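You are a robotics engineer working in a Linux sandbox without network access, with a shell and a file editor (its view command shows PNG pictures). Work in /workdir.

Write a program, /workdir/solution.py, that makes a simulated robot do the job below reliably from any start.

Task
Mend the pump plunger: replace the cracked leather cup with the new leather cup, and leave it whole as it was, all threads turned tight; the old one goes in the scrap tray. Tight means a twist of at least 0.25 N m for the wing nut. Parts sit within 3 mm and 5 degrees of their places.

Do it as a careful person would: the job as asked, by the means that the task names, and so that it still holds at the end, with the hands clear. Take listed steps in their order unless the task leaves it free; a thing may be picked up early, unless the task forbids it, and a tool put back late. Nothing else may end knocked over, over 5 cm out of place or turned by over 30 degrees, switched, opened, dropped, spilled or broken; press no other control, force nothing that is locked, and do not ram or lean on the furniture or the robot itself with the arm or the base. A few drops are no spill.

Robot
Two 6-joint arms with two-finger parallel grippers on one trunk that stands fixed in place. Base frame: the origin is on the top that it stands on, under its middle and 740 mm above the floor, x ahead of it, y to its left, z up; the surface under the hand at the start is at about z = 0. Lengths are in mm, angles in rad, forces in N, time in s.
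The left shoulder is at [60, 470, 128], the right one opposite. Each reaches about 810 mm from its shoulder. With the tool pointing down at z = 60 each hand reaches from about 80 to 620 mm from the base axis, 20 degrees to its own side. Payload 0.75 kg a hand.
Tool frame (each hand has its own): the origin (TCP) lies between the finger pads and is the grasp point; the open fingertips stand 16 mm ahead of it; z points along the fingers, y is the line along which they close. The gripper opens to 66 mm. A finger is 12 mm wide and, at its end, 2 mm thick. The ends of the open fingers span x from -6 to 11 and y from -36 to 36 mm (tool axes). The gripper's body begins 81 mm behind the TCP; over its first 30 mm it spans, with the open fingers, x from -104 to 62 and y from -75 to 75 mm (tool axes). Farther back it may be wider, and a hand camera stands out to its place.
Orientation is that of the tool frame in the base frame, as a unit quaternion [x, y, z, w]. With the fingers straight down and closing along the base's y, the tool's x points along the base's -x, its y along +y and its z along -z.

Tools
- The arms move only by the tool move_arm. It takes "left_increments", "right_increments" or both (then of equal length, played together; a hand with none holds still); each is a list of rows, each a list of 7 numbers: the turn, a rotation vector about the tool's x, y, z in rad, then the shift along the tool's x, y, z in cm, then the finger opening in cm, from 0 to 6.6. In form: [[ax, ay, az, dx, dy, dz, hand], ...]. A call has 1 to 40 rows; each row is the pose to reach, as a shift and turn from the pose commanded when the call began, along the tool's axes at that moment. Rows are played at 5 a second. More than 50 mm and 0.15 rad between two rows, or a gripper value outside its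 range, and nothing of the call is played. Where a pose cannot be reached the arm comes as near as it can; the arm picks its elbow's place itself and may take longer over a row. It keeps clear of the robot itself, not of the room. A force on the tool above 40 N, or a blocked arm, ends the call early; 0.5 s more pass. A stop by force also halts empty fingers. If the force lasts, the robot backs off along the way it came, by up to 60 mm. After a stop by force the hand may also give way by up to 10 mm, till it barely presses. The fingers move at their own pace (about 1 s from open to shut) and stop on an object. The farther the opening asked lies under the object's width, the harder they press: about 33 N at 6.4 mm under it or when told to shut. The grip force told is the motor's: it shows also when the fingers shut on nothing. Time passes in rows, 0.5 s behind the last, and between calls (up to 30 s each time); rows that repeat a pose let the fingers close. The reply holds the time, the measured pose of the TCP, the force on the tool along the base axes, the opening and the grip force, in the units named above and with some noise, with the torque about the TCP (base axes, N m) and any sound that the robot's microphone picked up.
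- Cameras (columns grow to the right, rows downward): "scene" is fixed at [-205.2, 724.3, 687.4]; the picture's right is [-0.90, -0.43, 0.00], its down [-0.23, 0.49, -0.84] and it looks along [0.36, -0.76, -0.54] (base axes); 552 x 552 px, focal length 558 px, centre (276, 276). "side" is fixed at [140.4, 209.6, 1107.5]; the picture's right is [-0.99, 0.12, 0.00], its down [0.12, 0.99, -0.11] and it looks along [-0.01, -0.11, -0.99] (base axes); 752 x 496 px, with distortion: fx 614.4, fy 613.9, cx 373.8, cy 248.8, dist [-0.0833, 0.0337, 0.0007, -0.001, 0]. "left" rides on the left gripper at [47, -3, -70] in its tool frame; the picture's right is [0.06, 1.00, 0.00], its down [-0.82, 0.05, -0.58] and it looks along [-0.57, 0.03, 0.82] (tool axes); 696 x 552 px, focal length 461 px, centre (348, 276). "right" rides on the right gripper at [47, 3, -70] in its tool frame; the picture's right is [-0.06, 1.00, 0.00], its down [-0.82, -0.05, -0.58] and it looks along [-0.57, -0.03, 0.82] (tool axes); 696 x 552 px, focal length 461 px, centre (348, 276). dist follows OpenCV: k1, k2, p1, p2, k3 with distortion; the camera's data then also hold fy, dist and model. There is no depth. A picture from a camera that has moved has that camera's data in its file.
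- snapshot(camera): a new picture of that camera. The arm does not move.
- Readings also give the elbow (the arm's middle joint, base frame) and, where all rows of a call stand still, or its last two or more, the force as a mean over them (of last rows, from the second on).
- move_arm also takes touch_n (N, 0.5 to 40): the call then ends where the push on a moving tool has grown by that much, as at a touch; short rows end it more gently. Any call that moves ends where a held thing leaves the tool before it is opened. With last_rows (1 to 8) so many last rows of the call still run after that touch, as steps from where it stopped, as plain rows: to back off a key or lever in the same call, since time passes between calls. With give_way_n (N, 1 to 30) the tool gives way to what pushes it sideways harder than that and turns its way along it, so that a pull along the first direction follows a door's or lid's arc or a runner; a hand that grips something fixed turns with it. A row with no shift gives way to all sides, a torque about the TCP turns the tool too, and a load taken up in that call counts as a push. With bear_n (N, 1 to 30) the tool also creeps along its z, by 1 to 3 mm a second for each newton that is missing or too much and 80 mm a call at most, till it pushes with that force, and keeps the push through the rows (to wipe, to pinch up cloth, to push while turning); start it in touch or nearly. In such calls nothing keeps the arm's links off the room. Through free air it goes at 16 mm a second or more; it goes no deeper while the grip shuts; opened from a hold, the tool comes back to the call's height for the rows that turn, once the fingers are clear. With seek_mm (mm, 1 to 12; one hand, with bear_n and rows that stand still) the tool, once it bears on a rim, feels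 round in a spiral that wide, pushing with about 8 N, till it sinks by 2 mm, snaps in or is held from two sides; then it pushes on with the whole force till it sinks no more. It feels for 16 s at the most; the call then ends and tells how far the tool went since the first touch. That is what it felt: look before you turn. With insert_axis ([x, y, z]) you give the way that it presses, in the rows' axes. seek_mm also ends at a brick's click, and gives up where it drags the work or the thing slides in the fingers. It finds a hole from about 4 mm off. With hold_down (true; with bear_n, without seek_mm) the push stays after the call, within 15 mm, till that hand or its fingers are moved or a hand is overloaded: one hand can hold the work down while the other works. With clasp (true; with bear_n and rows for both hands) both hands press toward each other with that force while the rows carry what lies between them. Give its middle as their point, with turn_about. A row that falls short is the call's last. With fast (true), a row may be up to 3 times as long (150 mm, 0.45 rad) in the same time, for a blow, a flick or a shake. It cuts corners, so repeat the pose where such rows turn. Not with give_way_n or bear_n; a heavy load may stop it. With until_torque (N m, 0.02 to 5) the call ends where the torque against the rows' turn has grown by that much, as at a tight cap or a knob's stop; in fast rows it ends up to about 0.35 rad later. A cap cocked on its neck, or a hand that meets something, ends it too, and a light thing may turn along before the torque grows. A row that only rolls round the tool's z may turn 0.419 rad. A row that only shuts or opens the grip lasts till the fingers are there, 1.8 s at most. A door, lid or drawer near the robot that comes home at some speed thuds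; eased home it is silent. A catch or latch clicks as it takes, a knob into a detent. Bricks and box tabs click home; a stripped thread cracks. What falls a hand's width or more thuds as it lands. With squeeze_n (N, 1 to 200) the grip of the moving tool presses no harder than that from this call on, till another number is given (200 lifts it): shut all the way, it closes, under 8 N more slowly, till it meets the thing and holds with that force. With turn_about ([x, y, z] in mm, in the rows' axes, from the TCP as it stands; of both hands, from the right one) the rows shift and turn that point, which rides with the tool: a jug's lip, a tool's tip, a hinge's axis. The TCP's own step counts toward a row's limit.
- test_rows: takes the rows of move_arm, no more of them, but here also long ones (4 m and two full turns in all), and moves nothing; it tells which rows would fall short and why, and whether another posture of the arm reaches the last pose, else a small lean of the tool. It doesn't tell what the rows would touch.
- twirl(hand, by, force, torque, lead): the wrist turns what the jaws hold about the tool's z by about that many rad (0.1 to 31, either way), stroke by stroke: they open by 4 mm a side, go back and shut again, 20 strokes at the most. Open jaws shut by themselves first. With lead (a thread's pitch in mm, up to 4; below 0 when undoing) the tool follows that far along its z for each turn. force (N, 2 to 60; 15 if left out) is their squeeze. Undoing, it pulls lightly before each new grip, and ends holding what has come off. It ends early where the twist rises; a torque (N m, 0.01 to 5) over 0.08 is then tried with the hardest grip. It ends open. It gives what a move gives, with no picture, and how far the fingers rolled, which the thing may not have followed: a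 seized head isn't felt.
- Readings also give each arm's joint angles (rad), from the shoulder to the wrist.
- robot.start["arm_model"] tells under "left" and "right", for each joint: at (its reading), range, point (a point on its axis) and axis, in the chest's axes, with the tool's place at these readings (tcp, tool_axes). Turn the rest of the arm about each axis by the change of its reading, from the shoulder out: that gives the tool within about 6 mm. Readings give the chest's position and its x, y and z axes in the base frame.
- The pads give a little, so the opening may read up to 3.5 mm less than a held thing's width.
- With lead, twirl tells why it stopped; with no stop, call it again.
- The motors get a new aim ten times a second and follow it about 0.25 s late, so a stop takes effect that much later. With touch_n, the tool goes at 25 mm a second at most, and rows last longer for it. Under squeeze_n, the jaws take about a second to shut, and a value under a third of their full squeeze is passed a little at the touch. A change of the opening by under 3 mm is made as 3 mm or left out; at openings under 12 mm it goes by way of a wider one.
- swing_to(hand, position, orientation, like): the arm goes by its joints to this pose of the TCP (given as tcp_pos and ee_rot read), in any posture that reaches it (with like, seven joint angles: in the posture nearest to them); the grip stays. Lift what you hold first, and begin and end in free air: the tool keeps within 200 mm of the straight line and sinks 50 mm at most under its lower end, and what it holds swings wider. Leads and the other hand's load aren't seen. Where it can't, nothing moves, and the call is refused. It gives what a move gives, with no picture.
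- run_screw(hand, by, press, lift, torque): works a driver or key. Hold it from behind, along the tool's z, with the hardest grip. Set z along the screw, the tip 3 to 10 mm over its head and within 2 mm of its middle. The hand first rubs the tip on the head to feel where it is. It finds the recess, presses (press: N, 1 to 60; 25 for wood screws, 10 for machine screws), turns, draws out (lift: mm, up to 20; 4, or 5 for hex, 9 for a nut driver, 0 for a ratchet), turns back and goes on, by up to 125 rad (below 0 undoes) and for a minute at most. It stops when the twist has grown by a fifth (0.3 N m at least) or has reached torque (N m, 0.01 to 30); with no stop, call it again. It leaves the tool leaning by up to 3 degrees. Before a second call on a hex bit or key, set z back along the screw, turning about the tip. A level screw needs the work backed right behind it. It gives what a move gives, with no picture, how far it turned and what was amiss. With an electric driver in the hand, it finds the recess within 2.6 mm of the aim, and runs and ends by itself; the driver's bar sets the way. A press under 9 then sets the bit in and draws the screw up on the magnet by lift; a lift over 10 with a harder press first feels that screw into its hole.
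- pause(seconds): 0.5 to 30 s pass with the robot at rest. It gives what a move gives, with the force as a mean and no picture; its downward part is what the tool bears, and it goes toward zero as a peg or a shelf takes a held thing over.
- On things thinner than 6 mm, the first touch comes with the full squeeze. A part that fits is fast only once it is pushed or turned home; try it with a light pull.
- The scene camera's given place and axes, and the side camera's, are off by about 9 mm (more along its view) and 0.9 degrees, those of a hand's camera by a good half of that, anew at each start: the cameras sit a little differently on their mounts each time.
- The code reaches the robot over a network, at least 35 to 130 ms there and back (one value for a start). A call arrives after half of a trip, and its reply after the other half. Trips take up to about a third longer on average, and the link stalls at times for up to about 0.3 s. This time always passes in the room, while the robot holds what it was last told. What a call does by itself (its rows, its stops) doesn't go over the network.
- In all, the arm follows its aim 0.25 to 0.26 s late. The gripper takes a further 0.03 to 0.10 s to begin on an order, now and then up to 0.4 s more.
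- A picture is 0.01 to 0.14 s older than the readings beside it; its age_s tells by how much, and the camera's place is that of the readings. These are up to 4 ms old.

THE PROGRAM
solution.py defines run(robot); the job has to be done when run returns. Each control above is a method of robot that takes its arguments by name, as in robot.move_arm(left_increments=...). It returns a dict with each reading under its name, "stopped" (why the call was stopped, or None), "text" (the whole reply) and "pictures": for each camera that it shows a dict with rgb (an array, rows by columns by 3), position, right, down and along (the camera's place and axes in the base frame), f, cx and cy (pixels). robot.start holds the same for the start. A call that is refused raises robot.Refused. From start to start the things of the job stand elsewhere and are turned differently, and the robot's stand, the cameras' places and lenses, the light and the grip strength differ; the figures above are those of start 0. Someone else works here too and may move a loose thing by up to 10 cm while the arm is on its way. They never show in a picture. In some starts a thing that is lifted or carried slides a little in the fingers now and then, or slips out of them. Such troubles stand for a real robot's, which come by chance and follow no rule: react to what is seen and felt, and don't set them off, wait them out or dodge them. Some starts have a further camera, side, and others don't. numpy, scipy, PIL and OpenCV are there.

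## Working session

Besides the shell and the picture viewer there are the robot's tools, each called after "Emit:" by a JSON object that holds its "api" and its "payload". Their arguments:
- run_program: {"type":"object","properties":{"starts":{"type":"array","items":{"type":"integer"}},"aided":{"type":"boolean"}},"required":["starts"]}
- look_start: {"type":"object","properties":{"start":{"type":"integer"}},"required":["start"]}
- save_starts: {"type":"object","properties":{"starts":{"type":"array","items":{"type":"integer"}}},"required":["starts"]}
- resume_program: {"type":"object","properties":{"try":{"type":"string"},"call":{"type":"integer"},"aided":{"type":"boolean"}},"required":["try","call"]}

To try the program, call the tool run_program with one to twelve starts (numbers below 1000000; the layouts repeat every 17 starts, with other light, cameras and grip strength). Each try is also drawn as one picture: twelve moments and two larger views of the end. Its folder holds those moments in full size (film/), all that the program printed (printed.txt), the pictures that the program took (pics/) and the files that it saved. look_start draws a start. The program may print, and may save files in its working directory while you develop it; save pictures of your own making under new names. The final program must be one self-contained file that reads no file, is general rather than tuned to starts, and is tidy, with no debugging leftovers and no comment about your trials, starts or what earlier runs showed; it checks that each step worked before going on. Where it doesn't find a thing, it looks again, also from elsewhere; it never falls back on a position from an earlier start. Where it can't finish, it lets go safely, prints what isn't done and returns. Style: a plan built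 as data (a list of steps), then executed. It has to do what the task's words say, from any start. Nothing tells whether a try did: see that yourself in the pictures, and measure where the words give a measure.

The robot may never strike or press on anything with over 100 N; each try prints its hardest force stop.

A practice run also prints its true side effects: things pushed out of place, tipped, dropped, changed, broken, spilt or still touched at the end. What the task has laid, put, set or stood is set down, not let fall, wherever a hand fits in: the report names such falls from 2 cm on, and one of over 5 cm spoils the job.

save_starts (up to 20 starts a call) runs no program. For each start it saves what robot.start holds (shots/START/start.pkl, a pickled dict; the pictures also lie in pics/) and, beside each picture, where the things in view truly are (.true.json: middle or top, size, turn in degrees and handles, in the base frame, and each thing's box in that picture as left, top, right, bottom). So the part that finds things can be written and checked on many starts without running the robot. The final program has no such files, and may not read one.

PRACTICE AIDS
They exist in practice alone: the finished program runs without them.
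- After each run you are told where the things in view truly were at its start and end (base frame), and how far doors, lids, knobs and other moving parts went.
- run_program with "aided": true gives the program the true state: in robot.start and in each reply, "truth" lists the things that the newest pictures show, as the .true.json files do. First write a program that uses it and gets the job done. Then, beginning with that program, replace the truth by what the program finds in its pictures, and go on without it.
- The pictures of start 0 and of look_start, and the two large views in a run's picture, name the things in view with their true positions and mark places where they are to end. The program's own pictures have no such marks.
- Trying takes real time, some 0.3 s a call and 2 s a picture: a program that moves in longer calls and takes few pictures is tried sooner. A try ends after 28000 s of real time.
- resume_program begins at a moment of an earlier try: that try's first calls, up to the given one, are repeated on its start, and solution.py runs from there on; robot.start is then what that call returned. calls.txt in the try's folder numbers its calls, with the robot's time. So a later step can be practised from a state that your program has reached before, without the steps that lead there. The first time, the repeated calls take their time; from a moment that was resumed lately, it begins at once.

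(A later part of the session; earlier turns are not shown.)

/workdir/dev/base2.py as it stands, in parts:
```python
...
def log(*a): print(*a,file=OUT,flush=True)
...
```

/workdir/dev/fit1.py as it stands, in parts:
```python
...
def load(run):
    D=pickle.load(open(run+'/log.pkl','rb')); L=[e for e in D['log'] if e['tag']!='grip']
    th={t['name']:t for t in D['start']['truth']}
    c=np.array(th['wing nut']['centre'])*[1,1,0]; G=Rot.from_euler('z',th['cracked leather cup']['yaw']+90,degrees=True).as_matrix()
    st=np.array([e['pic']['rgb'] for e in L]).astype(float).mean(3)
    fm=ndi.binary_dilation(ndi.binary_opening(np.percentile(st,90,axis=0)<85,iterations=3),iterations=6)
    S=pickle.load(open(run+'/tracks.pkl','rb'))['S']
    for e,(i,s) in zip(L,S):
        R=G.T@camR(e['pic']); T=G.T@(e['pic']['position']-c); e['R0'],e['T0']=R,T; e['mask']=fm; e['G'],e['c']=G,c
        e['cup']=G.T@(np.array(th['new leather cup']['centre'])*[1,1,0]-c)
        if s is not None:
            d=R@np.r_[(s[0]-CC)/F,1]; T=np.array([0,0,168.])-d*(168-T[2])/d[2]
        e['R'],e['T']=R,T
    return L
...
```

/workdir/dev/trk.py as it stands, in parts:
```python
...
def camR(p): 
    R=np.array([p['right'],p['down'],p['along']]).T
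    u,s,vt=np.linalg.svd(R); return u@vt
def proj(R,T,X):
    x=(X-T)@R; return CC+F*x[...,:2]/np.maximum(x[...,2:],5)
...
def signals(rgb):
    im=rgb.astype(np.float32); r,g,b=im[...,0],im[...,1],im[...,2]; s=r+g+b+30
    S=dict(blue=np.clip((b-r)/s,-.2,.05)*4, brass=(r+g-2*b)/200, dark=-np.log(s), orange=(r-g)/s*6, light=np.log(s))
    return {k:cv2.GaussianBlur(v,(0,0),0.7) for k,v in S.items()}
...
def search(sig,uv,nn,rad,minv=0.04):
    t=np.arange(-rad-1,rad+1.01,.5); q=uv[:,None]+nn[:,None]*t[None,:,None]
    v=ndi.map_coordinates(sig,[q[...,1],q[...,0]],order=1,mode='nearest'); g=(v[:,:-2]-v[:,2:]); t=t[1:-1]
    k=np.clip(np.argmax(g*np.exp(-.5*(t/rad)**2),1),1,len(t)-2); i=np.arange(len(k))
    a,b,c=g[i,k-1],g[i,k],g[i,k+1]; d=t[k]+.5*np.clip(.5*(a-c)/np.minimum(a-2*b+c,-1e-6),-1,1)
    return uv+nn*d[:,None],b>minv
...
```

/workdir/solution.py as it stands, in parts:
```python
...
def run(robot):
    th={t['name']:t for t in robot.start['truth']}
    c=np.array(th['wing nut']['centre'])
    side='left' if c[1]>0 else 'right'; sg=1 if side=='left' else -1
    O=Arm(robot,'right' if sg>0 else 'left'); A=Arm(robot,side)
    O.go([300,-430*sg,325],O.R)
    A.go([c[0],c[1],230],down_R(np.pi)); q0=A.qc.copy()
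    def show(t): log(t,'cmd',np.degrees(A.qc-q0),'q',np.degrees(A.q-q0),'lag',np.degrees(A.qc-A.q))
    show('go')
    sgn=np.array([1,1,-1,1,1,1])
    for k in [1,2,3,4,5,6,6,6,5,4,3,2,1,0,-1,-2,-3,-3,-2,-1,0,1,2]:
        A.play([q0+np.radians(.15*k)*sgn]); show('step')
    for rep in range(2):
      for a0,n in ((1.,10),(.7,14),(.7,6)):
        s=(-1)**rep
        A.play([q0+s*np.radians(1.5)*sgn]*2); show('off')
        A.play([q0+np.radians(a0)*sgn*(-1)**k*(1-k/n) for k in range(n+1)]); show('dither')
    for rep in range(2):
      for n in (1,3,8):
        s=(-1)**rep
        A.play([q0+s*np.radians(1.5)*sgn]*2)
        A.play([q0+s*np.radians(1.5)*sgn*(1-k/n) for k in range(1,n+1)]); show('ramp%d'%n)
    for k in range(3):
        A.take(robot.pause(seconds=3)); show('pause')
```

View /workdir/v/a.png

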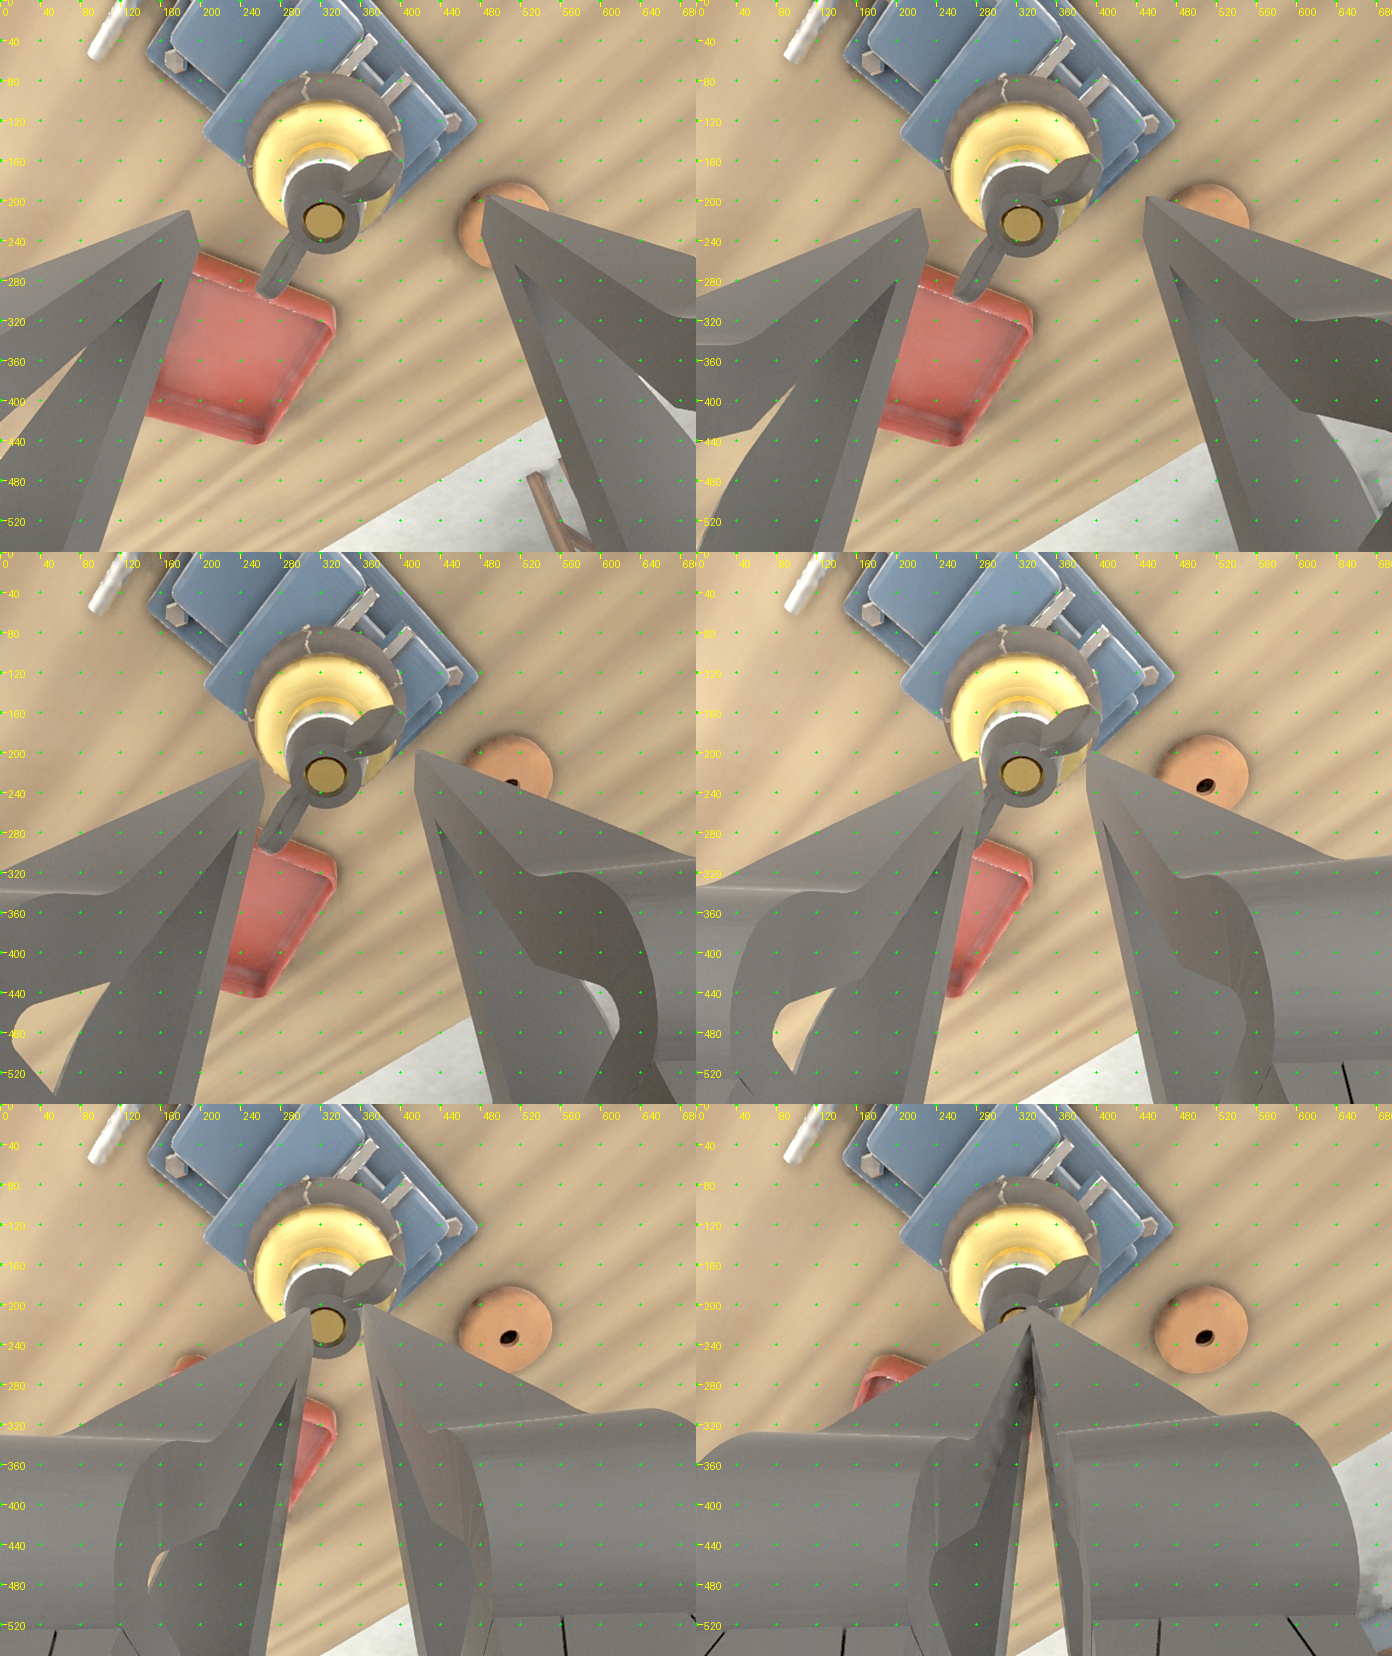

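```bash
cd /workdir/dev; cat > fing.py <<'E'
from trk import *
obs=[]
for i in range(17):
    s=pickle.load(open(f'../shots/{i}/start.pkl','rb'))
    for side in('left','right'):
        p=s['pictures'][side]; Rt=Rot.from_quat(s[side+'_ee_rot']).as_matrix(); t=np.array(s[side+'_tcp_pos'])
        obs.append(dict(cam=(i,side),rgb=p['rgb'],w=s[side+'_opening'],R=Rt.T@camR(p),T=Rt.T@(p['position']-t)))
N={}
for side in('left','right'):
    o=[e for e in obs if e['cam'][1]==side]
    N[side]=(Rot.from_matrix([e['R'] for e in o]).mean().as_matrix(),np.mean([e['T'] for e in o],0)); print(side,N[side][0].T.round(4).tolist(),N[side][1],np.std([e['T'] for e in o],0))
for run,i in(('003_start8',8),('003_start0',0)):
    for e in pickle.load(open(f'../runs/{run}/log.pkl','rb'))['log']:
        w=e['read'][e['side']+'_opening']
        if e['tag']=='grip' and 20<w<60: obs.append(dict(cam=(i,e['side']),rgb=e['pic']['rgb'],w=w))
def lines(rgb):
    g=rgb.astype(float); dark=(g.max(2)<95)&(abs(g[...,0]-g[...,2])<.22*g.max(2)+3)
    dark=ndi.binary_opening(dark,iterations=1); lab,n=ndi.label(dark); out=[]
    for sg in(-1,1):
        edge=lab[300:545,3 if sg<0 else -4]; k=np.bincount(edge[edge>0]).argmax(); m=(lab==k); m[:,slice(348,None) if sg<0 else slice(0,348)]=False
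        ys,xs=np.nonzero(m); j=np.argmin(ys*1.+sg*xs*.3); out.append(np.array([xs[j],ys[j]]))
    return out
def pts(m,w,sg):
    P=m.reshape(4,3).copy(); P[:,1]=sg*(P[:,1]+w/2); return P   # A, P1, P2, C
m=np.array([22,16,-40, 5,.5,16, -5,.5,16, -14,2,-40.])
def cam(e,c):
    R,T=N[e['cam'][1]]; return Rot.from_rotvec(np.radians(c[:3])).as_matrix()@R,T+c[3:]
cams={e['cam']:np.zeros(6) for e in obs}
for e in obs: e['sig']=signals(e['rgb'])['dark']
e=[e for e in obs if e['cam']==(0,'left')][0]
tr=[]
for e in obs[:34]:
    tips=lines(e['rgb']); e['tips']=tips
    if not all(100<t[1]<260 for t in tips): print('bad',e['cam'],tips); e['tips']=None; continue
    cams[e['cam']][3:]=least_squares(lambda t:np.r_[np.concatenate([proj(*cam(e,np.r_[0,0,0,t]),pts(m,e['w'],sg)[1])-u for sg,u in zip((-1,1),tips)]),t*.01],np.zeros(3)).x
obs=[e for e in obs if e.get('tips',1) is not None]
e=[e for e in obs if e['cam']==(8,'right')][0]; R,T=cam(e,cams[e['cam']])
for k,uv in((0,(696,255)),(2,(481,234)),(3,(591,551))):
    d=R@np.r_[(np.array(uv)-CC)/F,1]; z=m[3*k+2] if k else -25; X=T+d*(z-T[2])/d[2]; X[1]-=33; m[3*k:3*k+3]=X
print(m)
segs=[(1,0,np.linspace(.05,.7,25)),(1,2,np.linspace(.2,.8,8)),(2,3,np.linspace(.05,.95,25))]
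def smp(m,w): return np.concatenate([pts(m,w,sg)[a]*(1-t[:,None])+pts(m,w,sg)[b]*t[:,None] for sg in(-1,1) for a,b,t in segs]), np.concatenate([np.tile((pts(m,w,sg)[b]-pts(m,w,sg)[a])*sg*(1 if b==0 else -1),(len(t),1)) for sg in(-1,1) for a,b,t in segs])
keys=[c for c in cams if any(e['cam']==c for e in obs)]
for rad in(25,15,8,4,3,2):
    for e in obs:
        R,T=cam(e,cams[e['cam']]); X,D=smp(m,e['w']); uv=proj(R,T,X); d=proj(R,T,X+D*.01)-uv; nn=np.c_[d[:,1],-d[:,0]]/np.linalg.norm(d,axis=1)[:,None]
        q,ok=search(e['sig'],uv,nn,rad,.08); e['q'],e['n'],e['ok']=q,nn,ok&(uv>5).all(1)&(uv<[690,546]).all(1)
    def res(x):
        C=dict(zip(keys,x[12:].reshape(-1,6)))
        return np.concatenate([(((proj(*cam(e,C[e['cam']]),smp(x[:12],e['w'])[0])-e['q'])*e['n']).sum(1)*e['ok']) for e in obs]+[(x[12:].reshape(-1,6)/[.35,.35,.35,3,3,3]).ravel()*.5,[(x[2]+25)*10,(x[11]+40)*10]])
    x=least_squares(res,np.r_[m,np.concatenate([cams[k] for k in keys])],loss='soft_l1',f_scale=.5,max_nfev=8).x
    m=x[:12]; cams=dict(zip(keys,x[12:].reshape(-1,6))); r=res(x)[:len(obs)*116]; print(rad,np.median(abs(r[r!=0])),m)
A=np.array(list(cams.values())); print(A.mean(0),A.std(0),abs(A).max(0)); print(cams[(8,'right')],cams[(0,'left')])
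E
time python3 fing.py
```

```text
left [[0.06, 0.9982, -0.0], [-0.8168, 0.0491, -0.5749], [-0.5738, 0.0345, 0.8182]] [ 47.08  -2.87 -69.83] [0.54 0.73 0.19]
right [[-0.0602, 0.9982, -0.0002], [-0.8166, -0.0494, -0.5751], [-0.5741, -0.0345, 0.8181]] [ 47.28   2.88 -70.59] [0.13 0.19 0.13]
bad (2, 'right') [array([155,   0]), array([519, 162])]
bad (3, 'right') [array([178, 198]), array([488, 100])]
bad (16, 'left') [array([220,  53]), array([520, 200])]
[ 14.84  15.39 -25.     5.     0.5   16.    -4.73  -0.62  16.   -32.1    6.81 -40.  ]
25 0.5472370220998766 [ 14.51  15.87 -24.95   5.12   0.25  16.49  -4.29  -0.36  15.29 -30.13   7.87 -40.74]
15 0.416428397439921 [ 14.39  16.15 -24.91   5.06   0.26  16.7   -4.23  -0.47  15.09 -29.48   7.58 -41.04]
8 0.19240963626864707 [ 13.8   17.76 -24.81   4.91   0.37  17.21  -4.49  -0.37  15.22 -26.61   6.09 -42.2 ]
4 0.12479810472179953 [ 13.25  19.91 -25.26   5.1    0.27  16.87  -4.73  -0.21  15.68 -25.64   5.78 -40.13]
3 0.11257533894524083 [ 13.17  19.89 -25.     5.13   0.26  16.87  -4.71  -0.21  15.69 -25.62   5.78 -40.1 ]
2 0.10647063626147257 [ 15.76  20.33 -25.     7.58   0.27  17.72  -2.27  -0.21  16.54 -23.48   5.87 -40.1 ]
[-0.04  0.02 -0.03 -0.09  0.37  0.59] [0.34 0.32 0.43 4.26 3.16 5.19] [ 0.73  0.83  1.02 10.    5.83 14.2 ]
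[ 0.3   0.05 -0.05  5.08  2.95 -5.2 ] [ 0.19  0.37 -0.29 -3.72 -1.4   2.16]
real	0m35.580s
user	0m41.554s
sys	0m0.379s
```

```bash
cd /workdir/dev; cat > /tmp/t4.py <<'E'
import sys; sys.path.insert(0,'.')
from trk import *
def rel(s,p,side):
    Rt=Rot.from_quat(s[side+'_ee_rot']).as_matrix(); t=np.array(s[side+'_tcp_pos'])
    N=np.array([[0.06, 0.9982, -0.0], [-0.8168, 0.0491, -0.5749], [-0.5738, 0.0345, 0.8182]] if side=='left' else [[-0.06, 0.9982, -0.0], [-0.8168, -0.0491, -0.5749], [-0.5738, -0.0345, 0.8182]]).T
    return np.r_[Rt.T@(p['position']-t),Rot.from_matrix(Rt.T@camR(p)@N.T).as_rotvec(degrees=True)]
for i in range(8):
    s=pickle.load(open(f'../shots/{i}/start.pkl','rb'))
    print(i,*[rel(s,s['pictures'][side],side) for side in('left','right')])
for run in('003_start8','003_start0'):
    L=pickle.load(open(f'../runs/{run}/log.pkl','rb'))['log']
    A=np.array([rel(e['read'],e['pic'],e['side']) for e in L]); print(A.mean(0),A.std(0))
E
python3 /tmp/t4.py
```

```text
0 [ 47.81  -2.21 -69.75  -0.06  -0.1   -0.06] [ 47.41   2.84 -70.55  -0.07  -0.07   0.03]
1 [ 46.81  -1.84 -69.95   0.07  -0.05  -0.14] [ 47.31   2.9  -70.36  -0.    -0.13  -0.04]
2 [ 47.23  -3.57 -69.86   0.02   0.03  -0.03] [ 47.3    3.13 -70.62  -0.09   0.02  -0.02]
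3 [ 47.61  -2.83 -70.04   0.03   0.12   0.03] [ 47.4    2.55 -70.53  -0.02   0.05   0.1 ]
4 [ 46.41  -2.34 -70.25  -0.07   0.02   0.02] [ 47.27   2.94 -70.45   0.03  -0.07   0.02]
5 [ 46.64  -1.86 -69.55  -0.04  -0.07  -0.03] [ 47.51   3.32 -70.94   0.01  -0.     0.03]
6 [ 46.56  -2.13 -69.95   0.13  -0.04   0.  ] [ 47.41   2.81 -70.53   0.09  -0.05  -0.07]
7 [ 46.44  -2.81 -69.48  -0.08  -0.12   0.04] [ 47.31   2.84 -70.56  -0.06   0.04  -0.04]
[ 47.16   2.82 -70.71   0.03  -0.    -0.06] [0.21 0.27 0.18 0.04 0.04 0.05]
[ 47.87  -2.59 -69.78  -0.04   0.    -0.03] [0.33 0.66 0.16 0.06 0.06 0.05]
```

```bash
cd /workdir/dev; cat >> /tmp/t4.py <<'E'
for e in L[::2]: print(e['tag'],rel(e['read'],e['pic'],e['side']),e['read']['left_joint angles'][6],e['read']['left_opening'],e['pic']['age_s'])
E
python3 /tmp/t4.py | tail -21
```

```text
 [ 47.64  -1.88 -69.67  -0.08  -0.05  -0.03] 1.445 66.0 0.032
 [ 48.1   -2.02 -69.51  -0.04  -0.05  -0.07] 1.286 66.0 0.018
 [ 47.65  -1.97 -69.71  -0.08  -0.01  -0.03] 1.482 66.0 0.044
 [ 48.44  -2.43 -69.68  -0.02   0.01  -0.04] 0.599 66.0 0.026
 [ 48.3   -2.42 -69.94  -0.04   0.04  -0.01] 0.499 66.0 0.019
 [ 48.06  -2.64 -69.71  -0.13   0.06  -0.07] 0.616 66.0 0.034
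 [ 48.01  -3.17 -69.89   0.02   0.04  -0.03] -0.337 66.0 0.017
 [ 48.1   -3.4  -70.02  -0.08   0.11  -0.01] -0.284 66.0 0.042
 [ 48.3   -3.07 -69.6   -0.05  -0.02   0.09] -0.344 66.0 0.015
 [ 47.44  -3.47 -69.8    0.11   0.1   -0.02] -1.215 66.0 0.02
 [ 47.5   -3.72 -69.69   0.03   0.02  -0.05] -1.072 66.0 0.016
 [ 47.76  -3.86 -69.63   0.    -0.02  -0.04] -1.251 66.0 0.022
 [ 47.59  -3.84 -69.6    0.14   0.03  -0.07] -1.07 66.0 0.018
roll [ 48.35  -2.68 -69.98  -0.07  -0.03  -0.08] 0.51 66.0 0.036
roll [ 46.86  -2.   -70.07  -0.13  -0.04  -0.02] 2.075 66.0 0.018
back [ 47.59  -1.93 -69.8   -0.07   0.01  -0.02] 1.283 66.0 0.04
back [ 47.78  -1.78 -69.97  -0.06  -0.07  -0.  ] 1.285 66.0 0.032
back [ 47.86  -2.12 -69.88  -0.11   0.05  -0.02] 1.288 66.0 0.024
grip [ 48.11  -2.01 -69.62  -0.08  -0.08  -0.08] 1.283 50.0 0.036
grip [ 47.73  -2.05 -69.51  -0.09   0.02  -0.07] 1.283 24.0 0.032
grip [ 47.53  -2.15 -69.81  -0.11  -0.03  -0.08] 1.283 0.0 0.017
```

```bash
mkdir -p /workdir/src; cd /workdir/src; cat > a_head.py <<'E'
"""Mend the pump plunger: swap the cracked leather cup for the new one.

Lengths are in mm, angles in rad. A pose is a pair (R, p) in the base frame.
"""
from functools import cached_property

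import cv2
import numpy as np
from scipy import ndimage
from scipy.spatial.transform import Rotation

DEG = np.pi / 180
UP = np.array([0.0, 0.0, 1.0])


class Trouble(Exception):
    """A step did not work."""


# ---------------------------------------------------------------- geometry

def turn(vector):
    return cv2.Rodrigues(np.array(vector, float))[0]


def turn_of(R):
    return Rotation.from_matrix(R).as_rotvec()


def wrap(angle, period=2 * np.pi):
    return (angle + period / 2) % period - period / 2


def heading(angle):
    return np.array([np.cos(angle), np.sin(angle), 0.0])


def bearing(vector):
    return np.arctan2(vector[1], vector[0])


def apart(a, b):
    """Distance in the plan view."""
    return np.hypot(a[0] - b[0], a[1] - b[1])


def at_height(point, z):
    return np.array([point[0], point[1], z], float)


def downward(yaw):
    """Tool axes with the fingers down and the hand camera toward yaw."""
    return np.column_stack([heading(yaw), heading(yaw - np.pi / 2), -UP])


def robust_fit(residuals, start, sigma, centre=None, scale=1.0, rounds=4):
    """Gauss-Newton with Cauchy weights and a normal prior of spread sigma."""
    x = np.array(start, float)
    sigma = np.asarray(sigma, float)
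    centre = x.copy() if centre is None else centre
    for _ in range(rounds):
        r, weight = residuals(x)
        J = np.column_stack([(residuals(x + step * 1e-4)[0] - r) * 1e4 for step in np.diag(sigma)])
        w = weight / (1 + (r / scale) ** 2)
        step = np.linalg.solve(J.T @ (J * w[:, None]) + np.eye(len(x)),
                               J.T @ (w * r) + (x - centre) / sigma)
        x -= step * sigma
    return x

E
cat > b_shapes.py <<'E'

# ---------------------------------------------------------------- shapes
# A shape is a list of convex solids (points, colour), lowest first. The colour
# names the picture signal that rises into the solid; None only hides others.

def rounded_box(x, y, z, radius):
    bounds = np.array([x, y, z], float)
    ways = [heading(a * DEG) * np.cos(b * DEG) + UP * np.sin(b * DEG)
            for b in (0, 30, 60) for a in (0, 30, 60, 90)] + [UP]
    corner = np.diff(bounds).ravel() / 2 - radius + radius * np.array(ways)
    signs = [(a, b, c) for a in (-1, 1) for b in (-1, 1) for c in (-1, 1)]
    return np.concatenate([bounds.mean(1) + corner * sign for sign in signs])


def lathe(*profile):
    ring = np.array([heading(a) for a in np.arange(0, 360, 5) * DEG])
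    return np.concatenate([ring * radius + UP * z for radius, z in profile])


def placed(shape, R, p):
    return [(points @ R.T + p, colour) for points, colour in shape]


def hiding(shape):
    return [(points, None) for points, _ in shape]


def wing(side):
    outline = [(9, 1.5), (19, 4), (27.5, 16), (27, 23), (22, 26), (10, 15)]
    return np.array([(side * r, y, z) for r, z in outline for y in (-2.3, 2.3)], float)


def fingers(opening):
    """Both fingers in the tool frame, as the hand camera sees their outline."""
    corners = np.array([(16.5, 20.3, -26.2), (8.3, 0.27, 16.5), (-1.5, -0.21, 15.3), (-22.7, 5.87, -41.3)])
    return [(corners + [0, opening / 2, 0]) * [1, side, 1] for side in (-1, 1)]


STUD_TOP = 163.9
VISE = [(rounded_box((-75.8, 86.1), (-50.9, 50.9), (0, 10.9), 4.8), "blue"),
        (rounded_box((-60.5, 75.6), (-28.4, 28.4), (5, 42), 5.6), "blue"),
        (rounded_box((13.9, 40.6), (-40.3, 40.3), (41, 73.7), 4.7), "blue"),
        (rounded_box((-40.3, -13.9), (-40.3, 40.3), (41, 73.7), 4.7), "blue"),
        (rounded_box((-14, 14), (-42, 42), (50, 75), 1), None),
        (rounded_box((75, 110), (-8, 8), (20, 38), 1), None),
        (rounded_box((92, 108), (-62, 62), (24, 34), 1), None)]
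STUD_END = [(lathe((5.2, STUD_TOP)), "brass")]
CUP_BODY = lathe((29, 0), (29, 11.9), (25.1, 18))
SHAPES = {
    "cracked cup": [(CUP_BODY, "dark")],
    "new cup": [(CUP_BODY, "orange"), (lathe((5.9, 18)), "dark")],
    "plate": [(lathe((23.9, 1.2), (23.9, 7.9), (22.8, 9.8)), "brass")],
    "collar": [(lathe((13, 0), (13, 12)), None)],
    "nut": [(lathe((12, 0), (9.7, 14.8)), "dark"), (wing(1), None), (wing(-1), None)],
}
SEAT = {"cracked cup": 104.0, "new cup": 104.0, "plate": 122.0, "collar": 138.0, "nut": 150.0}

E
cat > c_view.py <<'E'

# ---------------------------------------------------------------- pictures

class Lens:
    def __init__(self, picture):
        self.focus = np.array([picture["f"], picture.get("fy") or picture["f"]], float)
        self.centre = np.array([picture["cx"], picture["cy"]], float) - 0.5
        self.dist = picture.get("dist")

    def bend(self, xy):
        if self.dist is None:
            return xy
        k1, k2, p1, p2, k3 = self.dist
        x, y = xy[..., 0], xy[..., 1]
        rr = np.minimum(x * x + y * y, 1.0)
        gain = 1 + rr * (k1 + rr * (k2 + rr * k3))
        return np.stack([x * gain + 2 * p1 * x * y + p2 * (rr + 2 * x * x),
                         y * gain + 2 * p2 * x * y + p1 * (rr + 2 * y * y)], -1)

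    def project(self, pose, points):
        local = (points - pose[1]) @ pose[0]
        return self.centre + self.focus * self.bend(local[..., :2] / np.maximum(local[..., 2:], 5))

    def rays(self, pixels):
        bent = xy = (np.asarray(pixels, float) - self.centre) / self.focus
        for _ in range(0 if self.dist is None else 5):
            xy = xy + bent - self.bend(xy)
        return np.concatenate([xy, np.ones_like(xy[..., :1])], -1)


class Edges:
    """Outline points of a model, each with the edge pixel found for it."""

    def __init__(self, points, pixels, normals, solid, sought):
        self.points, self.pixels, self.normals = points, pixels, normals
        self.solid, self.sought = solid, sought
        self.weights = np.full(len(points), 60 / max(len(points), 15))

    def gaps(self, lens, pose, points=None):
        points = self.points if points is None else points
        return ((lens.project(pose, points) - self.pixels) * self.normals).sum(1)


class View:
    """A picture and the best known pose of its camera."""

    def __init__(self, picture):
        self.rgb = np.asarray(picture["rgb"])
        self.lens = Lens(picture)
        axes = np.column_stack([picture["right"], picture["down"], picture["along"]])
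        self.pose = Rotation.from_matrix(axes).as_matrix(), np.array(picture["position"], float)
        self.size = np.array(self.rgb.shape[1::-1])
        self.hidden = np.zeros(self.rgb.shape[:2], bool)

    def project(self, points):
        return self.lens.project(self.pose, np.asarray(points, float))

    def on_level(self, pixels, z):
        """Where the rays through these pixels meet the level z."""
        R, p = self.pose
        rays = self.lens.rays(pixels) @ R.T
        return p + rays * (z - p[2]) / np.minimum(rays[..., 2:], -1e-3)

    def sample(self, image, pixels, outside=0.0):
        return ndimage.map_coordinates(image, [pixels[..., 1], pixels[..., 0]], order=1, cval=outside)

    def shows(self, pixels, border=4):
        inside = ((pixels > border) & (pixels < self.size - 1 - border)).all(-1)
        spots = np.where(inside[..., None], pixels, 0).astype(int)
        return inside & ~self.hidden[spots[..., 1], spots[..., 0]]

    @cached_property
    def signals(self):
        r, g, b = cv2.split(self.rgb.astype(np.float32))
        total = r + g + b + 30
        maps = {"blue": 4 * np.clip((b - r) / total, -0.2, 0.05), "brass": (r + g - 2 * b) / 200,
                "dark": -np.log(total), "orange": 6 * (r - g) / total}
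        return {name: cv2.GaussianBlur(m, (0, 0), 0.7) for name, m in maps.items()}

    def outline(self, shape, gap=5.0):
        """Visible points of each solid's outline: (solid, points, pixels, normals)."""
        hulls = []
        for points, _ in shape:
            pixels = self.project(points)
            order = cv2.convexHull(pixels.astype(np.float32), returnPoints=False).ravel()
            corners = pixels[order]
            sides = np.roll(corners, -1, 0) - corners
            lengths = np.maximum(np.linalg.norm(sides, axis=1), 1e-9)
            hulls.append((order, corners, sides, lengths, sides[:, ::-1] * [1, -1] / lengths[:, None]))
        for i, ((points, colour), (order, corners, sides, lengths, normals)) in enumerate(zip(shape, hulls)):
            if colour is None or not 10 < lengths.sum() < 6000:
                continue
            ends = np.r_[0, np.cumsum(lengths)]
            along = np.linspace(0, ends[-1], max(30, int(ends[-1] / gap)), endpoint=False)
            k = np.searchsorted(ends, along, "right") - 1
            part = ((along - ends[k]) / lengths[k])[:, None]
            a, b = points[order[k]], points[np.roll(order, -1)[k]]
            depth_a, depth_b = [(end - self.pose[1]) @ self.pose[0][:, 2:] for end in (a, b)]
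            spots = a + (b - a) * part * depth_a / (part * depth_a + (1 - part) * depth_b)
            pixels = self.project(spots)
            seen = self.shows(pixels)
            for j, (_, others, _, _, outward) in enumerate(hulls):
                if j > i or (j < i and shape[j][1] == colour):
                    seen &= (pixels @ outward.T - (others * outward).sum(1)).max(1) > 3
            yield i, spots[seen], pixels[seen], normals[k][seen]

    def nearest_edge(self, colour, pixels, normals, reach):
        """Where the colour's signal falls most steeply along each normal."""
        steps = np.arange(-reach - 1, reach + 1.01, 0.5)
        line = np.clip(pixels[:, None] + normals[:, None] * steps[:, None], 0, self.size - 1)
        values = self.sample(self.signals[colour], line)
        fall, steps = values[:, :-2] - values[:, 2:], steps[1:-1]
        best = np.clip(np.argmax(fall * np.exp(-0.5 * (steps / reach) ** 2), 1), 1, len(steps) - 2)
        a, b, c = (fall[np.arange(len(best)), best + k] for k in (-1, 0, 1))
        shift = steps[best] + 0.5 * np.clip(0.5 * (a - c) / np.minimum(a - 2 * b + c, -1e-6), -1, 1)
        return pixels + normals * shift[:, None], b > 0.04

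    def edges(self, shape, reach):
        found, sought = [(np.zeros((0, 3)), np.zeros((0, 2)), np.zeros((0, 2)), np.zeros(0, int))], 0
        for i, points, pixels, normals in self.outline(shape):
            sought += len(points)
            if len(points):
                pixels, good = self.nearest_edge(shape[i][1], pixels, normals, reach)
                found.append((points[good], pixels[good], normals[good], np.full(good.sum(), i)))
        return Edges(*map(np.concatenate, zip(*found)), sought)

    def align(self, shape, sigma, pivot, reaches):
        """Shift and turn (about pivot) that lay the shape on the picture, and the share that fits."""
        def moved(x, points):
            return (points - pivot) @ turn(x[3:]).T + pivot + x[:3]

        x = np.zeros(6)
        for reach in reaches:
            edges = self.edges([(moved(x, points), colour) for points, colour in shape], reach)
            if len(edges.points) < 12:
                return x, 0.0
            points = (edges.points - pivot - x[:3]) @ turn(x[3:]) + pivot
            scale = max(reach / 4, 0.6)
            x = robust_fit(lambda y: (edges.gaps(self.lens, self.pose, moved(y, points)), edges.weights),
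                           x, sigma, np.zeros(6), scale, 3)
        return x, np.sum(abs(edges.gaps(self.lens, self.pose, moved(x, points))) < 1.2) / edges.sought

E
cat > d_arm.py <<'E'

# ---------------------------------------------------------------- an arm

JOINTS = [0, 1, 3, 4, 5, 6]
# Spread of an arm's unknown errors: joint offsets, sag of shoulder and elbow
# per N m, turn and shift of the camera's mount, shift of the whole arm.
ERROR_SPREAD = np.r_[np.array([1, 1, 1, 2.5, 2.5, 2.5, 0.12, 0.12, 0.35, 0.35, 0.35]) * DEG, 4, 4, 4, 1, 1, 1]
FRICTION = np.array([0.15, 0.65, 0.45, 0.25, 0.25, 0.1]) * DEG


class Arm:
    """One arm. Its poses are true ones: readings corrected by what its camera has seen."""

    def __init__(self, robot, side):
        self.robot, self.side = robot, side
        start = robot.start
        model = start["arm_model"][side]
        chest = np.array(start["chest position"], float)
        self.zero = np.array(model["at"])[JOINTS]
        self.limits = np.array(model["range"])[JOINTS]
        self.points = np.array(model["point"])[JOINTS] + chest
        self.axes = np.array(model["axis"])[JOINTS]
        self.axes /= np.linalg.norm(self.axes, axis=1)[:, None]
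        self.tool = Rotation.from_matrix(np.transpose(model["tool_axes"])).as_matrix(), model["tcp"] + chest
        self.shoulder = self.points[1]
        self.errors = np.zeros(len(ERROR_SPREAD))
        sign = 1 if side == "left" else -1
        axes = [[0.06 * sign, 0.9982, 0], [-0.8167, 0.0492 * sign, -0.575], [-0.574, 0.0345 * sign, 0.8182]]
        self.mount = Rotation.from_matrix(np.transpose(axes)).as_matrix(), np.array([47.2, -2.87 * sign, -70.2])
        self.read(start)
        self.aim = self.q.copy()
        self.grip = self.opening
        self.lag = np.column_stack([np.zeros(6), FRICTION])
        self.lag_doubt = np.array([np.diag([0.4 * DEG, 0.4 * f]) ** 2 for f in FRICTION])
        self.camera_offsets = []
        self.sightings = []
        self.finger_edges = []

    # -- kinematics

    def chain(self, q):
        R, shift, points, axes = np.eye(3), np.zeros(3), [], []
        for axis, point, angle in zip(self.axes, self.points, q - self.zero):
            points.append(R @ point + shift)
            axes.append(R @ axis)
            step = turn(axis * angle)
            shift = R @ (point - step @ point) + shift
            R = R @ step
        return R @ self.tool[0], R @ self.tool[1] + shift, np.array(points), np.array(axes)

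    def jacobian(self, q):
        R, p, points, axes = self.chain(q)
        return R, p, np.vstack([axes.T, np.cross(axes, p - points).T])

    def joints_for(self, R, p, q):
        """Joint angles near q that give this pose by the arm's own model, or None."""
        q = q.copy()
        for _ in range(40):
            R_now, p_now, J = self.jacobian(q)
            step = np.linalg.lstsq(J, np.r_[turn_of(R @ R_now.T), p - p_now], rcond=None)[0]
            q += step * min(1, 0.3 / max(abs(step).max(), 1e-9))
            if abs(step).max() < 1e-6:
                return q if np.all((q > self.limits[:, 0]) & (q < self.limits[:, 1])) else None
        return None

    def bent(self, q, errors):
        """How far each joint truly stands from its reading."""
        _, _, points, axes = self.chain(q)
        levers = [np.cross(points[4] - points[j], -UP) @ axes[j] for j in (1, 2)]
        loads = np.array(levers) * [0.015, 0.014] - [6.0, 4.3] * np.sign(levers)
        return errors[:6] + np.r_[0, errors[6:8] * loads, 0, 0, 0]

    def tool_pose(self, q, errors):
        R, p = self.chain(q + self.bent(q, errors))[:2]
        return R, p + errors[14:17]

    def camera_mount(self, errors):
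        return turn(errors[8:11]) @ self.mount[0], self.mount[1] + errors[11:14]

    def camera_pose(self, q, errors):
        R, p = self.tool_pose(q, errors)
        R_mount, p_mount = self.camera_mount(errors)
        return R @ R_mount, p + R @ p_mount

    def readings_for(self, R, p, near):
        """The joint readings at which the tool truly has this pose, or None."""
        q = self.joints_for(R, p - self.errors[14:17], near)
        return None if q is None else q - self.bent(q, self.errors)

    @property
    def pose(self):
        return self.tool_pose(self.q, self.errors)

    @property
    def position(self):
        return self.pose[1]

    @property
    def yaw(self):
        return bearing(self.pose[0][:, 0])

    # -- readings

    def read(self, reply):
        self.reply = reply
        self.opening = reply[self.side + "_opening"]
        self.squeeze = reply[self.side + "_grasp_force"]
        self.force = np.array(reply[self.side + "_ft_force"], float)
        self.moment = np.array(reply[self.side + "_moment"], float)
        self.read_pose = (Rotation.from_quat(reply[self.side + "_ee_rot"]).as_matrix(),
                          np.array(reply[self.side + "_tcp_pos"], float))
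        q = np.array(reply[self.side + "_joint angles"])[JOINTS]
        R, p, J = self.jacobian(q)
        noise = np.array([6e-4] * 3 + [0.08] * 3 + [6e-4] * 6)
        gaps = np.r_[turn_of(self.read_pose[0] @ R.T), self.read_pose[1] - p, np.zeros(6)]
        self.q = q + np.linalg.lstsq(np.vstack([J, np.eye(6)]) / noise[:, None], gaps / noise, rcond=None)[0]

    def look(self):
        view = View(self.robot.snapshot(camera=self.side)["pictures"][self.side])
        R = view.pose[0] @ self.mount[0].T
        p = view.pose[1] - R @ self.mount[1]
        self.camera_offsets.append(p - self.read_pose[1])
        q = self.joints_for(R, p - np.median(self.camera_offsets, 0), self.q)
        self.q = view.q = self.q if q is None else q
        view.opening = self.opening
        if not self.finger_edges and self.opening > 50:
            self.sight_fingers(view)
        self.place_camera(view)
        return view

    def place_camera(self, view):
        view.pose = self.camera_pose(view.q, self.errors)
        view.tool = self.tool_pose(view.q, self.errors)
        mask = np.zeros(view.hidden.shape, np.uint8)
        for corners in fingers(view.opening):
            pixels = view.lens.project(self.camera_mount(self.errors), corners)
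            outer, inner = pixels[0] - pixels[1], pixels[3] - pixels[2]
            side = 0 if outer[0] < 0 else view.size[0]
            root = pixels[1] + outer * min(1.0, (pixels[0, 1] - pixels[1, 1]) / outer[1])
            polygon = [(side, min(root[1], 290)), root, pixels[1], pixels[2], pixels[2] + 3 * inner, (side, 2000)]
            cv2.fillPoly(mask, [np.round(polygon).astype(np.int32)], 1)
        view.hidden = cv2.dilate(mask, np.ones((9, 9), np.uint8)) > 0

    # -- calibration

    def sight_fingers(self, view):
        """Find where the camera sits on the hand from the fingers' outline."""
        points, ways = [], []
        for corners, side in zip(fingers(view.opening), (-1, 1)):
            for a, b, first, last, count in ((1, 0, 0.05, 0.5, 25), (1, 2, 0.2, 0.8, 8), (2, 3, 0.05, 0.8, 25)):
                points += [corners[a] + (corners[b] - corners[a]) * t for t in np.linspace(first, last, count)]
                ways += [(corners[b] - corners[a]) * side * (1 if b == 0 else -1)] * count
        points, ways = np.array(points), np.array(ways)

        def outline(mount):
            pixels = view.lens.project(mount, points)
            along = view.lens.project(mount, points + 0.01 * ways) - pixels
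            return pixels, along[:, ::-1] * [1, -1] / np.linalg.norm(along, axis=1)[:, None]

        dark = cv2.GaussianBlur(np.minimum(view.signals["dark"], -5.0), (0, 0), 2)
        pixels, normals = outline(self.mount)
        shifts = np.mgrid[-14:14.1:1, -14:14.1:1, -16:16.1:2].reshape(3, -1).T
        pixels = view.lens.project(self.mount, points[::3] - shifts[:, None])
        contrast = (view.sample(dark, pixels - 6 * normals[::3], -5.5)
                    - view.sample(dark, pixels + 6 * normals[::3], -5.5))
        errors = self.errors.copy()
        errors[11:14] = shifts[np.clip(contrast, -0.3, 0.3).sum(1).argmax()]
        for reach in (12, 6, 3):
            pixels, normals = outline(self.camera_mount(errors))
            pixels, good = view.nearest_edge("dark", pixels, normals, reach)
            good &= view.shows(pixels)
            edges = Edges(points[good], pixels[good], normals[good], None, len(points))
            errors = robust_fit(lambda e: (edges.gaps(view.lens, self.camera_mount(e)), edges.weights),
                                errors, ERROR_SPREAD, np.zeros(len(errors)), reach / 4)
        if np.sum(abs(edges.gaps(view.lens, self.camera_mount(errors))) < 1) > 0.6 * len(points):
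            self.finger_edges.append((view.lens, edges))
            self.errors[8:14] = errors[8:14]

    def calibrate(self, vise):
        """Fit the arm's errors, and the vise's place while that is free, to all sightings."""
        count = len(self.errors)

        def residuals(x):
            errors, R, p = x[:count], turn(UP * x[-1]), np.r_[x[count:-1], 0]
            parts = [(edges.gaps(lens, self.camera_mount(errors)), edges.weights) for lens, edges in self.finger_edges]
            parts += [(edges.gaps(lens, self.camera_pose(q, errors), edges.points @ R.T + p), edges.weights)
                      for lens, q, edges in self.sightings]
            return tuple(map(np.concatenate, zip(*parts)))

        start = np.r_[self.errors, vise.position[:2], vise.yaw]
        spread = np.r_[ERROR_SPREAD, np.array([40, 40, 0.3]) * (1 if vise.owner is self else 1e-3)]
        centre = np.r_[np.zeros(count), start[count:]]
        for scale in (30, 5, 1):
            start = robust_fit(residuals, start, spread, centre, scale, 2)
        self.errors = start[:count]
        if vise.owner is self:
            vise.position, vise.yaw = np.r_[start[count:-1], 0], start[-1]

    # -- motion

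    def play(self, aims, grip=None, **options):
        """One call through these commanded joint angles."""
        self.grip = self.grip if grip is None else grip
        R0, p0 = self.chain(self.aim)[:2]
        rows = []
        for q in aims:
            R, p = self.chain(q)[:2]
            rows.append([float(v) for v in (*turn_of(R0.T @ R), *(R0.T @ (p - p0) / 10), self.grip / 10)])
        reply = self.robot.move_arm(**{self.side + "_increments": rows}, **options)
        self.read(reply)
        if reply["stopped"] or "bear_n" in options or "give_way_n" in options:
            self.aim = self.q + self.lag[:, 0]
            self.lag_doubt[:, 0, 0] += (0.6 * DEG) ** 2
        else:
            self.aim = np.array(aims[-1])
        return reply

    def path(self, waypoints, step, roll=0.3):
        """Joint readings along straight lines through these (yaw, position) pairs."""
        path, q = [], self.q
        yaw, p = self.yaw, self.position
        for to_yaw, to_p in waypoints:
            sweep = wrap(to_yaw - yaw)
            for change in sorted((sweep, sweep - 2 * np.pi * np.sign(sweep)), key=abs):
                length = np.linalg.norm(to_p - p)
                limit = roll if length < 4 else 0.12
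                count = int(max(1, np.ceil(length / step), np.ceil(abs(change) / limit)))
                leg = [q]
                for t in np.arange(1, count + 1) / count:
                    if leg[-1] is not None:
                        leg.append(self.readings_for(downward(yaw + change * t), p + (to_p - p) * t, leg[-1]))
                if leg[-1] is not None:
                    break
            else:
                raise Trouble("out of the %s arm's reach: %s" % (self.side, np.round(to_p)))
            path += leg[1:]
            q, yaw, p = leg[-1], to_yaw, to_p
        return path

    def follow(self, path, grip=None, rest=1, free=True, **options):
        """Go through these joint readings, each joint led by the lag that its friction gives it."""
        aims, before, lead = [], self.q, self.aim - self.q
        way = np.zeros(6)
        for q in path:
            moving = abs(q - before) > 0.06 * DEG
            way = np.where(moving, np.sign(q - before), way)
            wanted = self.lag[:, 0] + way * self.lag[:, 1]
            stuck = free & (len(path) == 1) & (way * (lead - wanted) > 0)
            aims.append(q + np.where(stuck, lead, wanted))
            before = np.where(moving, q, before)
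        start = self.q
        aims += [aims[-1]] * rest
        for first in range(0, len(aims), 40):
            reply = self.play(aims[first:first + 40], grip, **options)
            if reply["stopped"]:
                return reply
        if free:
            self.learn_lag(np.where(abs(self.q - start) > 0.15 * DEG, way, 0))
        return reply

    def learn_lag(self, way):
        """Per joint, filter the steady lag and the friction's share of it."""
        for j in np.flatnonzero(way):
            h = np.array([1, way[j]])
            doubt = self.lag_doubt[j] + np.diag([0.06 * DEG, 0.01 * DEG]) ** 2
            gain = doubt @ h / (h @ doubt @ h + (0.15 * DEG) ** 2)
            self.lag[j] += gain * (self.aim[j] - self.q[j] - h @ self.lag[j])
            self.lag[j, 1] = np.clip(self.lag[j, 1], 0.3 * FRICTION[j], 3 * FRICTION[j])
            self.lag_doubt[j] = doubt - np.outer(gain, h @ doubt)

    def move(self, *waypoints, step=30.0, **options):
        return self.follow(self.path(waypoints, step), **options)

    def settle(self, yaw, p, level=0.6, height=1.5, tries=6):
        """Correct the resting pose till it is this near; tells whether it got there."""
        for left in range(tries, -1, -1):
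            if apart(self.position, p) < level and abs(self.position[2] - p[2]) < height:
                return True
            if left:
                self.move((yaw, p), rest=0)
        return False

E
cat > ../dev/devlog.py <<'E'

# ================= development only
import pickle as _pk, time as _tm
np.set_printoptions(precision=2, suppress=True, linewidth=220)
_OUT=open('out.txt','w'); _REC=[]
def log(*a): print(*a,file=_OUT,flush=True)
class Spy:
    def __init__(s,robot): s.r=robot; s.start=robot.start; s.Refused=robot.Refused; s.n=0; s.truth={}; s.keep(robot.start); _REC.append(('start',{},s.slim(robot.start)))
    def keep(s,r):
        for t in r.get('truth') or []: s.truth[t['name']]=t
    def slim(s,r):
        r=dict(r)
        if r.get('pictures'): r['pictures']={k:{**p,'rgb':cv2.imencode('.png',p['rgb'])[1]} for k,p in r['pictures'].items()}
        return r
    def __getattr__(s,name):
        def f(**kw):
            s.n+=1
            try: r=getattr(s.r,name)(**kw)
            except s.Refused as e: log('#%d REFUSED'%s.n,name,e); raise
            s.keep(r); _REC.append((name,kw,s.slim(r)))
            extra=[l for l in r['text'].split('\n') if not l.startswith(('left_','right_','chest','clock','left joints','right joints','taken'))]
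            if extra or r.get('stopped'): log('#%d'%s.n,name,'t=%s'%r.get('clock'),'|'.join(extra))
            return r
        return f
    def save(s): _pk.dump(_REC,open('rec.pkl','wb'))
E
cat > ../dev/e4.py <<'E'
class Vise:
    def __init__(s,p,yaw): s.position=p; s.yaw=yaw; s.owner=None; s.stack=['cracked cup','plate','collar','nut']
    def shape(s,wings=np.pi/2):
        sh=list(VISE)
        for n in s.stack: sh+=placed(SHAPES[n],turn(UP*wings),UP*SEAT[n])
        return sh+STUD_END
def sight(A,V,first=False):
    v=A.look(); R=turn(UP*V.yaw); sh=placed(V.shape(),R,V.position); piv=V.position+UP*120
    if first:
        best=(0,None)
        for dx in(-15,0,15):
            for dy in(-15,0,15):
                x,fit=v.align(placed(sh,np.eye(3),np.array([dx,dy,0])),[20,20,10,.07,.07,.07],piv+[dx,dy,0],(24,16,10,6,3))
                if fit>best[0]: best=(fit,x+[dx,dy,0,0,0,0])
        fit,x=best
    else: x,fit=v.align(sh,[5,5,5,.03,.03,.03],piv,(16,10,6,3))
    log('sight',x[:3],x[3:]/DEG,round(fit,2))
    if fit>.6:
        Q=turn(x[3:]); R2=Q@R; p2=Q@(V.position-piv)+piv+x[:3]
        e=v.edges(placed(V.shape(),R2,p2),2.5); e.points=(e.points-p2)@R2
        A.sightings.append((v.lens,v.q,e)); A.calibrate(V); A.place_camera(v)
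        log('  cal',A.errors[:11]/DEG,A.errors[11:],V.position,V.yaw/DEG)
    return v
def st(A,t=''):
    R,p=A.pose; log(t,'#%d'%A.robot.n,'p',p-V.position,'tilt',R[:2,2]/DEG,'yaw %.1f'%(A.yaw/DEG),'q6 %.2f'%A.q[5],'F',A.force,'M',A.moment,'open',A.opening,A.squeeze)
def prelude(robot):
    global V
    th=robot.truth; c=at_height(th['wing nut']['centre'],0)
    side='left' if c[1]>0 else 'right'; sg=1 if side=='left' else -1
    O=Arm(robot,'right' if sg>0 else 'left'); A=Arm(robot,side)
    V=Vise(c,(th['cracked leather cup']['yaw']+90)*DEG); V.owner=A
    O.move((np.pi,np.array([300,-430*sg,325.])))
    y0=bearing(A.shoulder-c)
    for k,(dy,back,z) in enumerate([(0,70,260),(sg*1.2,60,220),(-sg*.9,60,220),(0,30,205)]):
        A.move((y0+dy,at_height(V.position+heading(y0+dy)*back,z))); st(A); sight(A,V,k==0)
    return A,V,y0
E
cat > ../dev/e5.py <<'E'
def run(robot):
    robot=Spy(robot)
    try: run2(robot)
    finally: robot.save()
def run2(robot):
    A,V,y0=prelude(robot)
    w=robot.truth['wing nut']['yaw']*DEG; yaw=y0+wrap(w-y0,np.pi)
    def tcp(z,yaw): return at_height(V.position,z+16)
    A.move((yaw,tcp(185,yaw)),grip=44); st(A,'above'); A.settle(yaw,tcp(185,yaw)); st(A,'settled')
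    A.move((yaw,tcp(153,yaw)),step=10); st(A,'down')
    for k in range(6):
        if A.settle(yaw,tcp(153,yaw),tries=1): break
        st(A,'fix')
    st(A,'settled'); A.look()
    log('lag',A.lag.T/DEG)
    A.play([A.aim]*2,grip=0); st(A,'shut'); A.look()
    for k in range(8):
        q=A.aim.copy(); d=-.2*np.sign(A.chain(q)[3][5]@-UP); 
        A.play([q+[0,0,0,0,0,d*.5],q+[0,0,0,0,0,d]]); st(A,'turn')
    A.look(); log(robot.truth['wing nut'])
E
cd ..; cat > dev/mk.sh <<'E'
#!/bin/bash
cd /workdir; cat src/*.py dev/devlog.py "$@" > solution.py; python3 -c "import ast;ast.parse(open('solution.py').read())"
E
chmod +x dev/mk.sh; dev/mk.sh dev/e4.py dev/e5.py
```

```text
(no output)
```

Emit:
{"api": "run_program", "payload": {"starts": [0], "aided": true}}

```text
start 0: the program ran to its end; ended at 31 s after 25 calls; force stops 0; side effects: pl nut is still touched; picture: runs/005_start0/film.png
truly, at the start (base frame, mm): new leather cup middle [84.0, 110.0, 9.0], turned 133.0 degrees; follower plate middle [184.0, 42.0, 130.0], turned 135.0 degrees; spacer collar middle [184.0, 42.0, 144.0], turned 135.0 degrees; wing nut middle [184.0, 42.0, 163.0], turned 135.0 degrees; cracked leather cup middle [184.0, 42.0, 113.0], turned 135.0 degrees; scrap top [294.0, -137.0, 4.0], turned 121.0 degrees; scrap tray middle [294.0, -137.0, 14.0], turned 121.0 degrees; pump grease tin middle [240.0, -325.0, 35.0], turned 155.0 degrees; pipe paste tin middle [71.0, -212.0, 25.0], turned 155.0 degrees
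truly, at the end (base frame, mm): new leather cup middle [84.0, 110.0, 9.0], turned 133.0 degrees; follower plate middle [184.0, 42.0, 130.0], turned 135.0 degrees; spacer collar middle [184.0, 42.0, 144.0], turned 135.0 degrees; wing nut middle [184.0, 42.0, 163.0], turned -134.0 degrees; cracked leather cup middle [184.0, 42.0, 113.0], turned 135.0 degrees; scrap top [294.0, -137.0, 4.0], turned 121.0 degrees; scrap tray middle [294.0, -137.0, 14.0], turned 121.0 degrees; pipe paste tin middle [71.0, -212.0, 25.0], turned 155.0 degrees; pump grease tin middle [240.0, -325.0, 35.0], turned 155.0 degrees; leaflet middle [-187.0, -62.0, 133.0], turned 138.0 degrees
```

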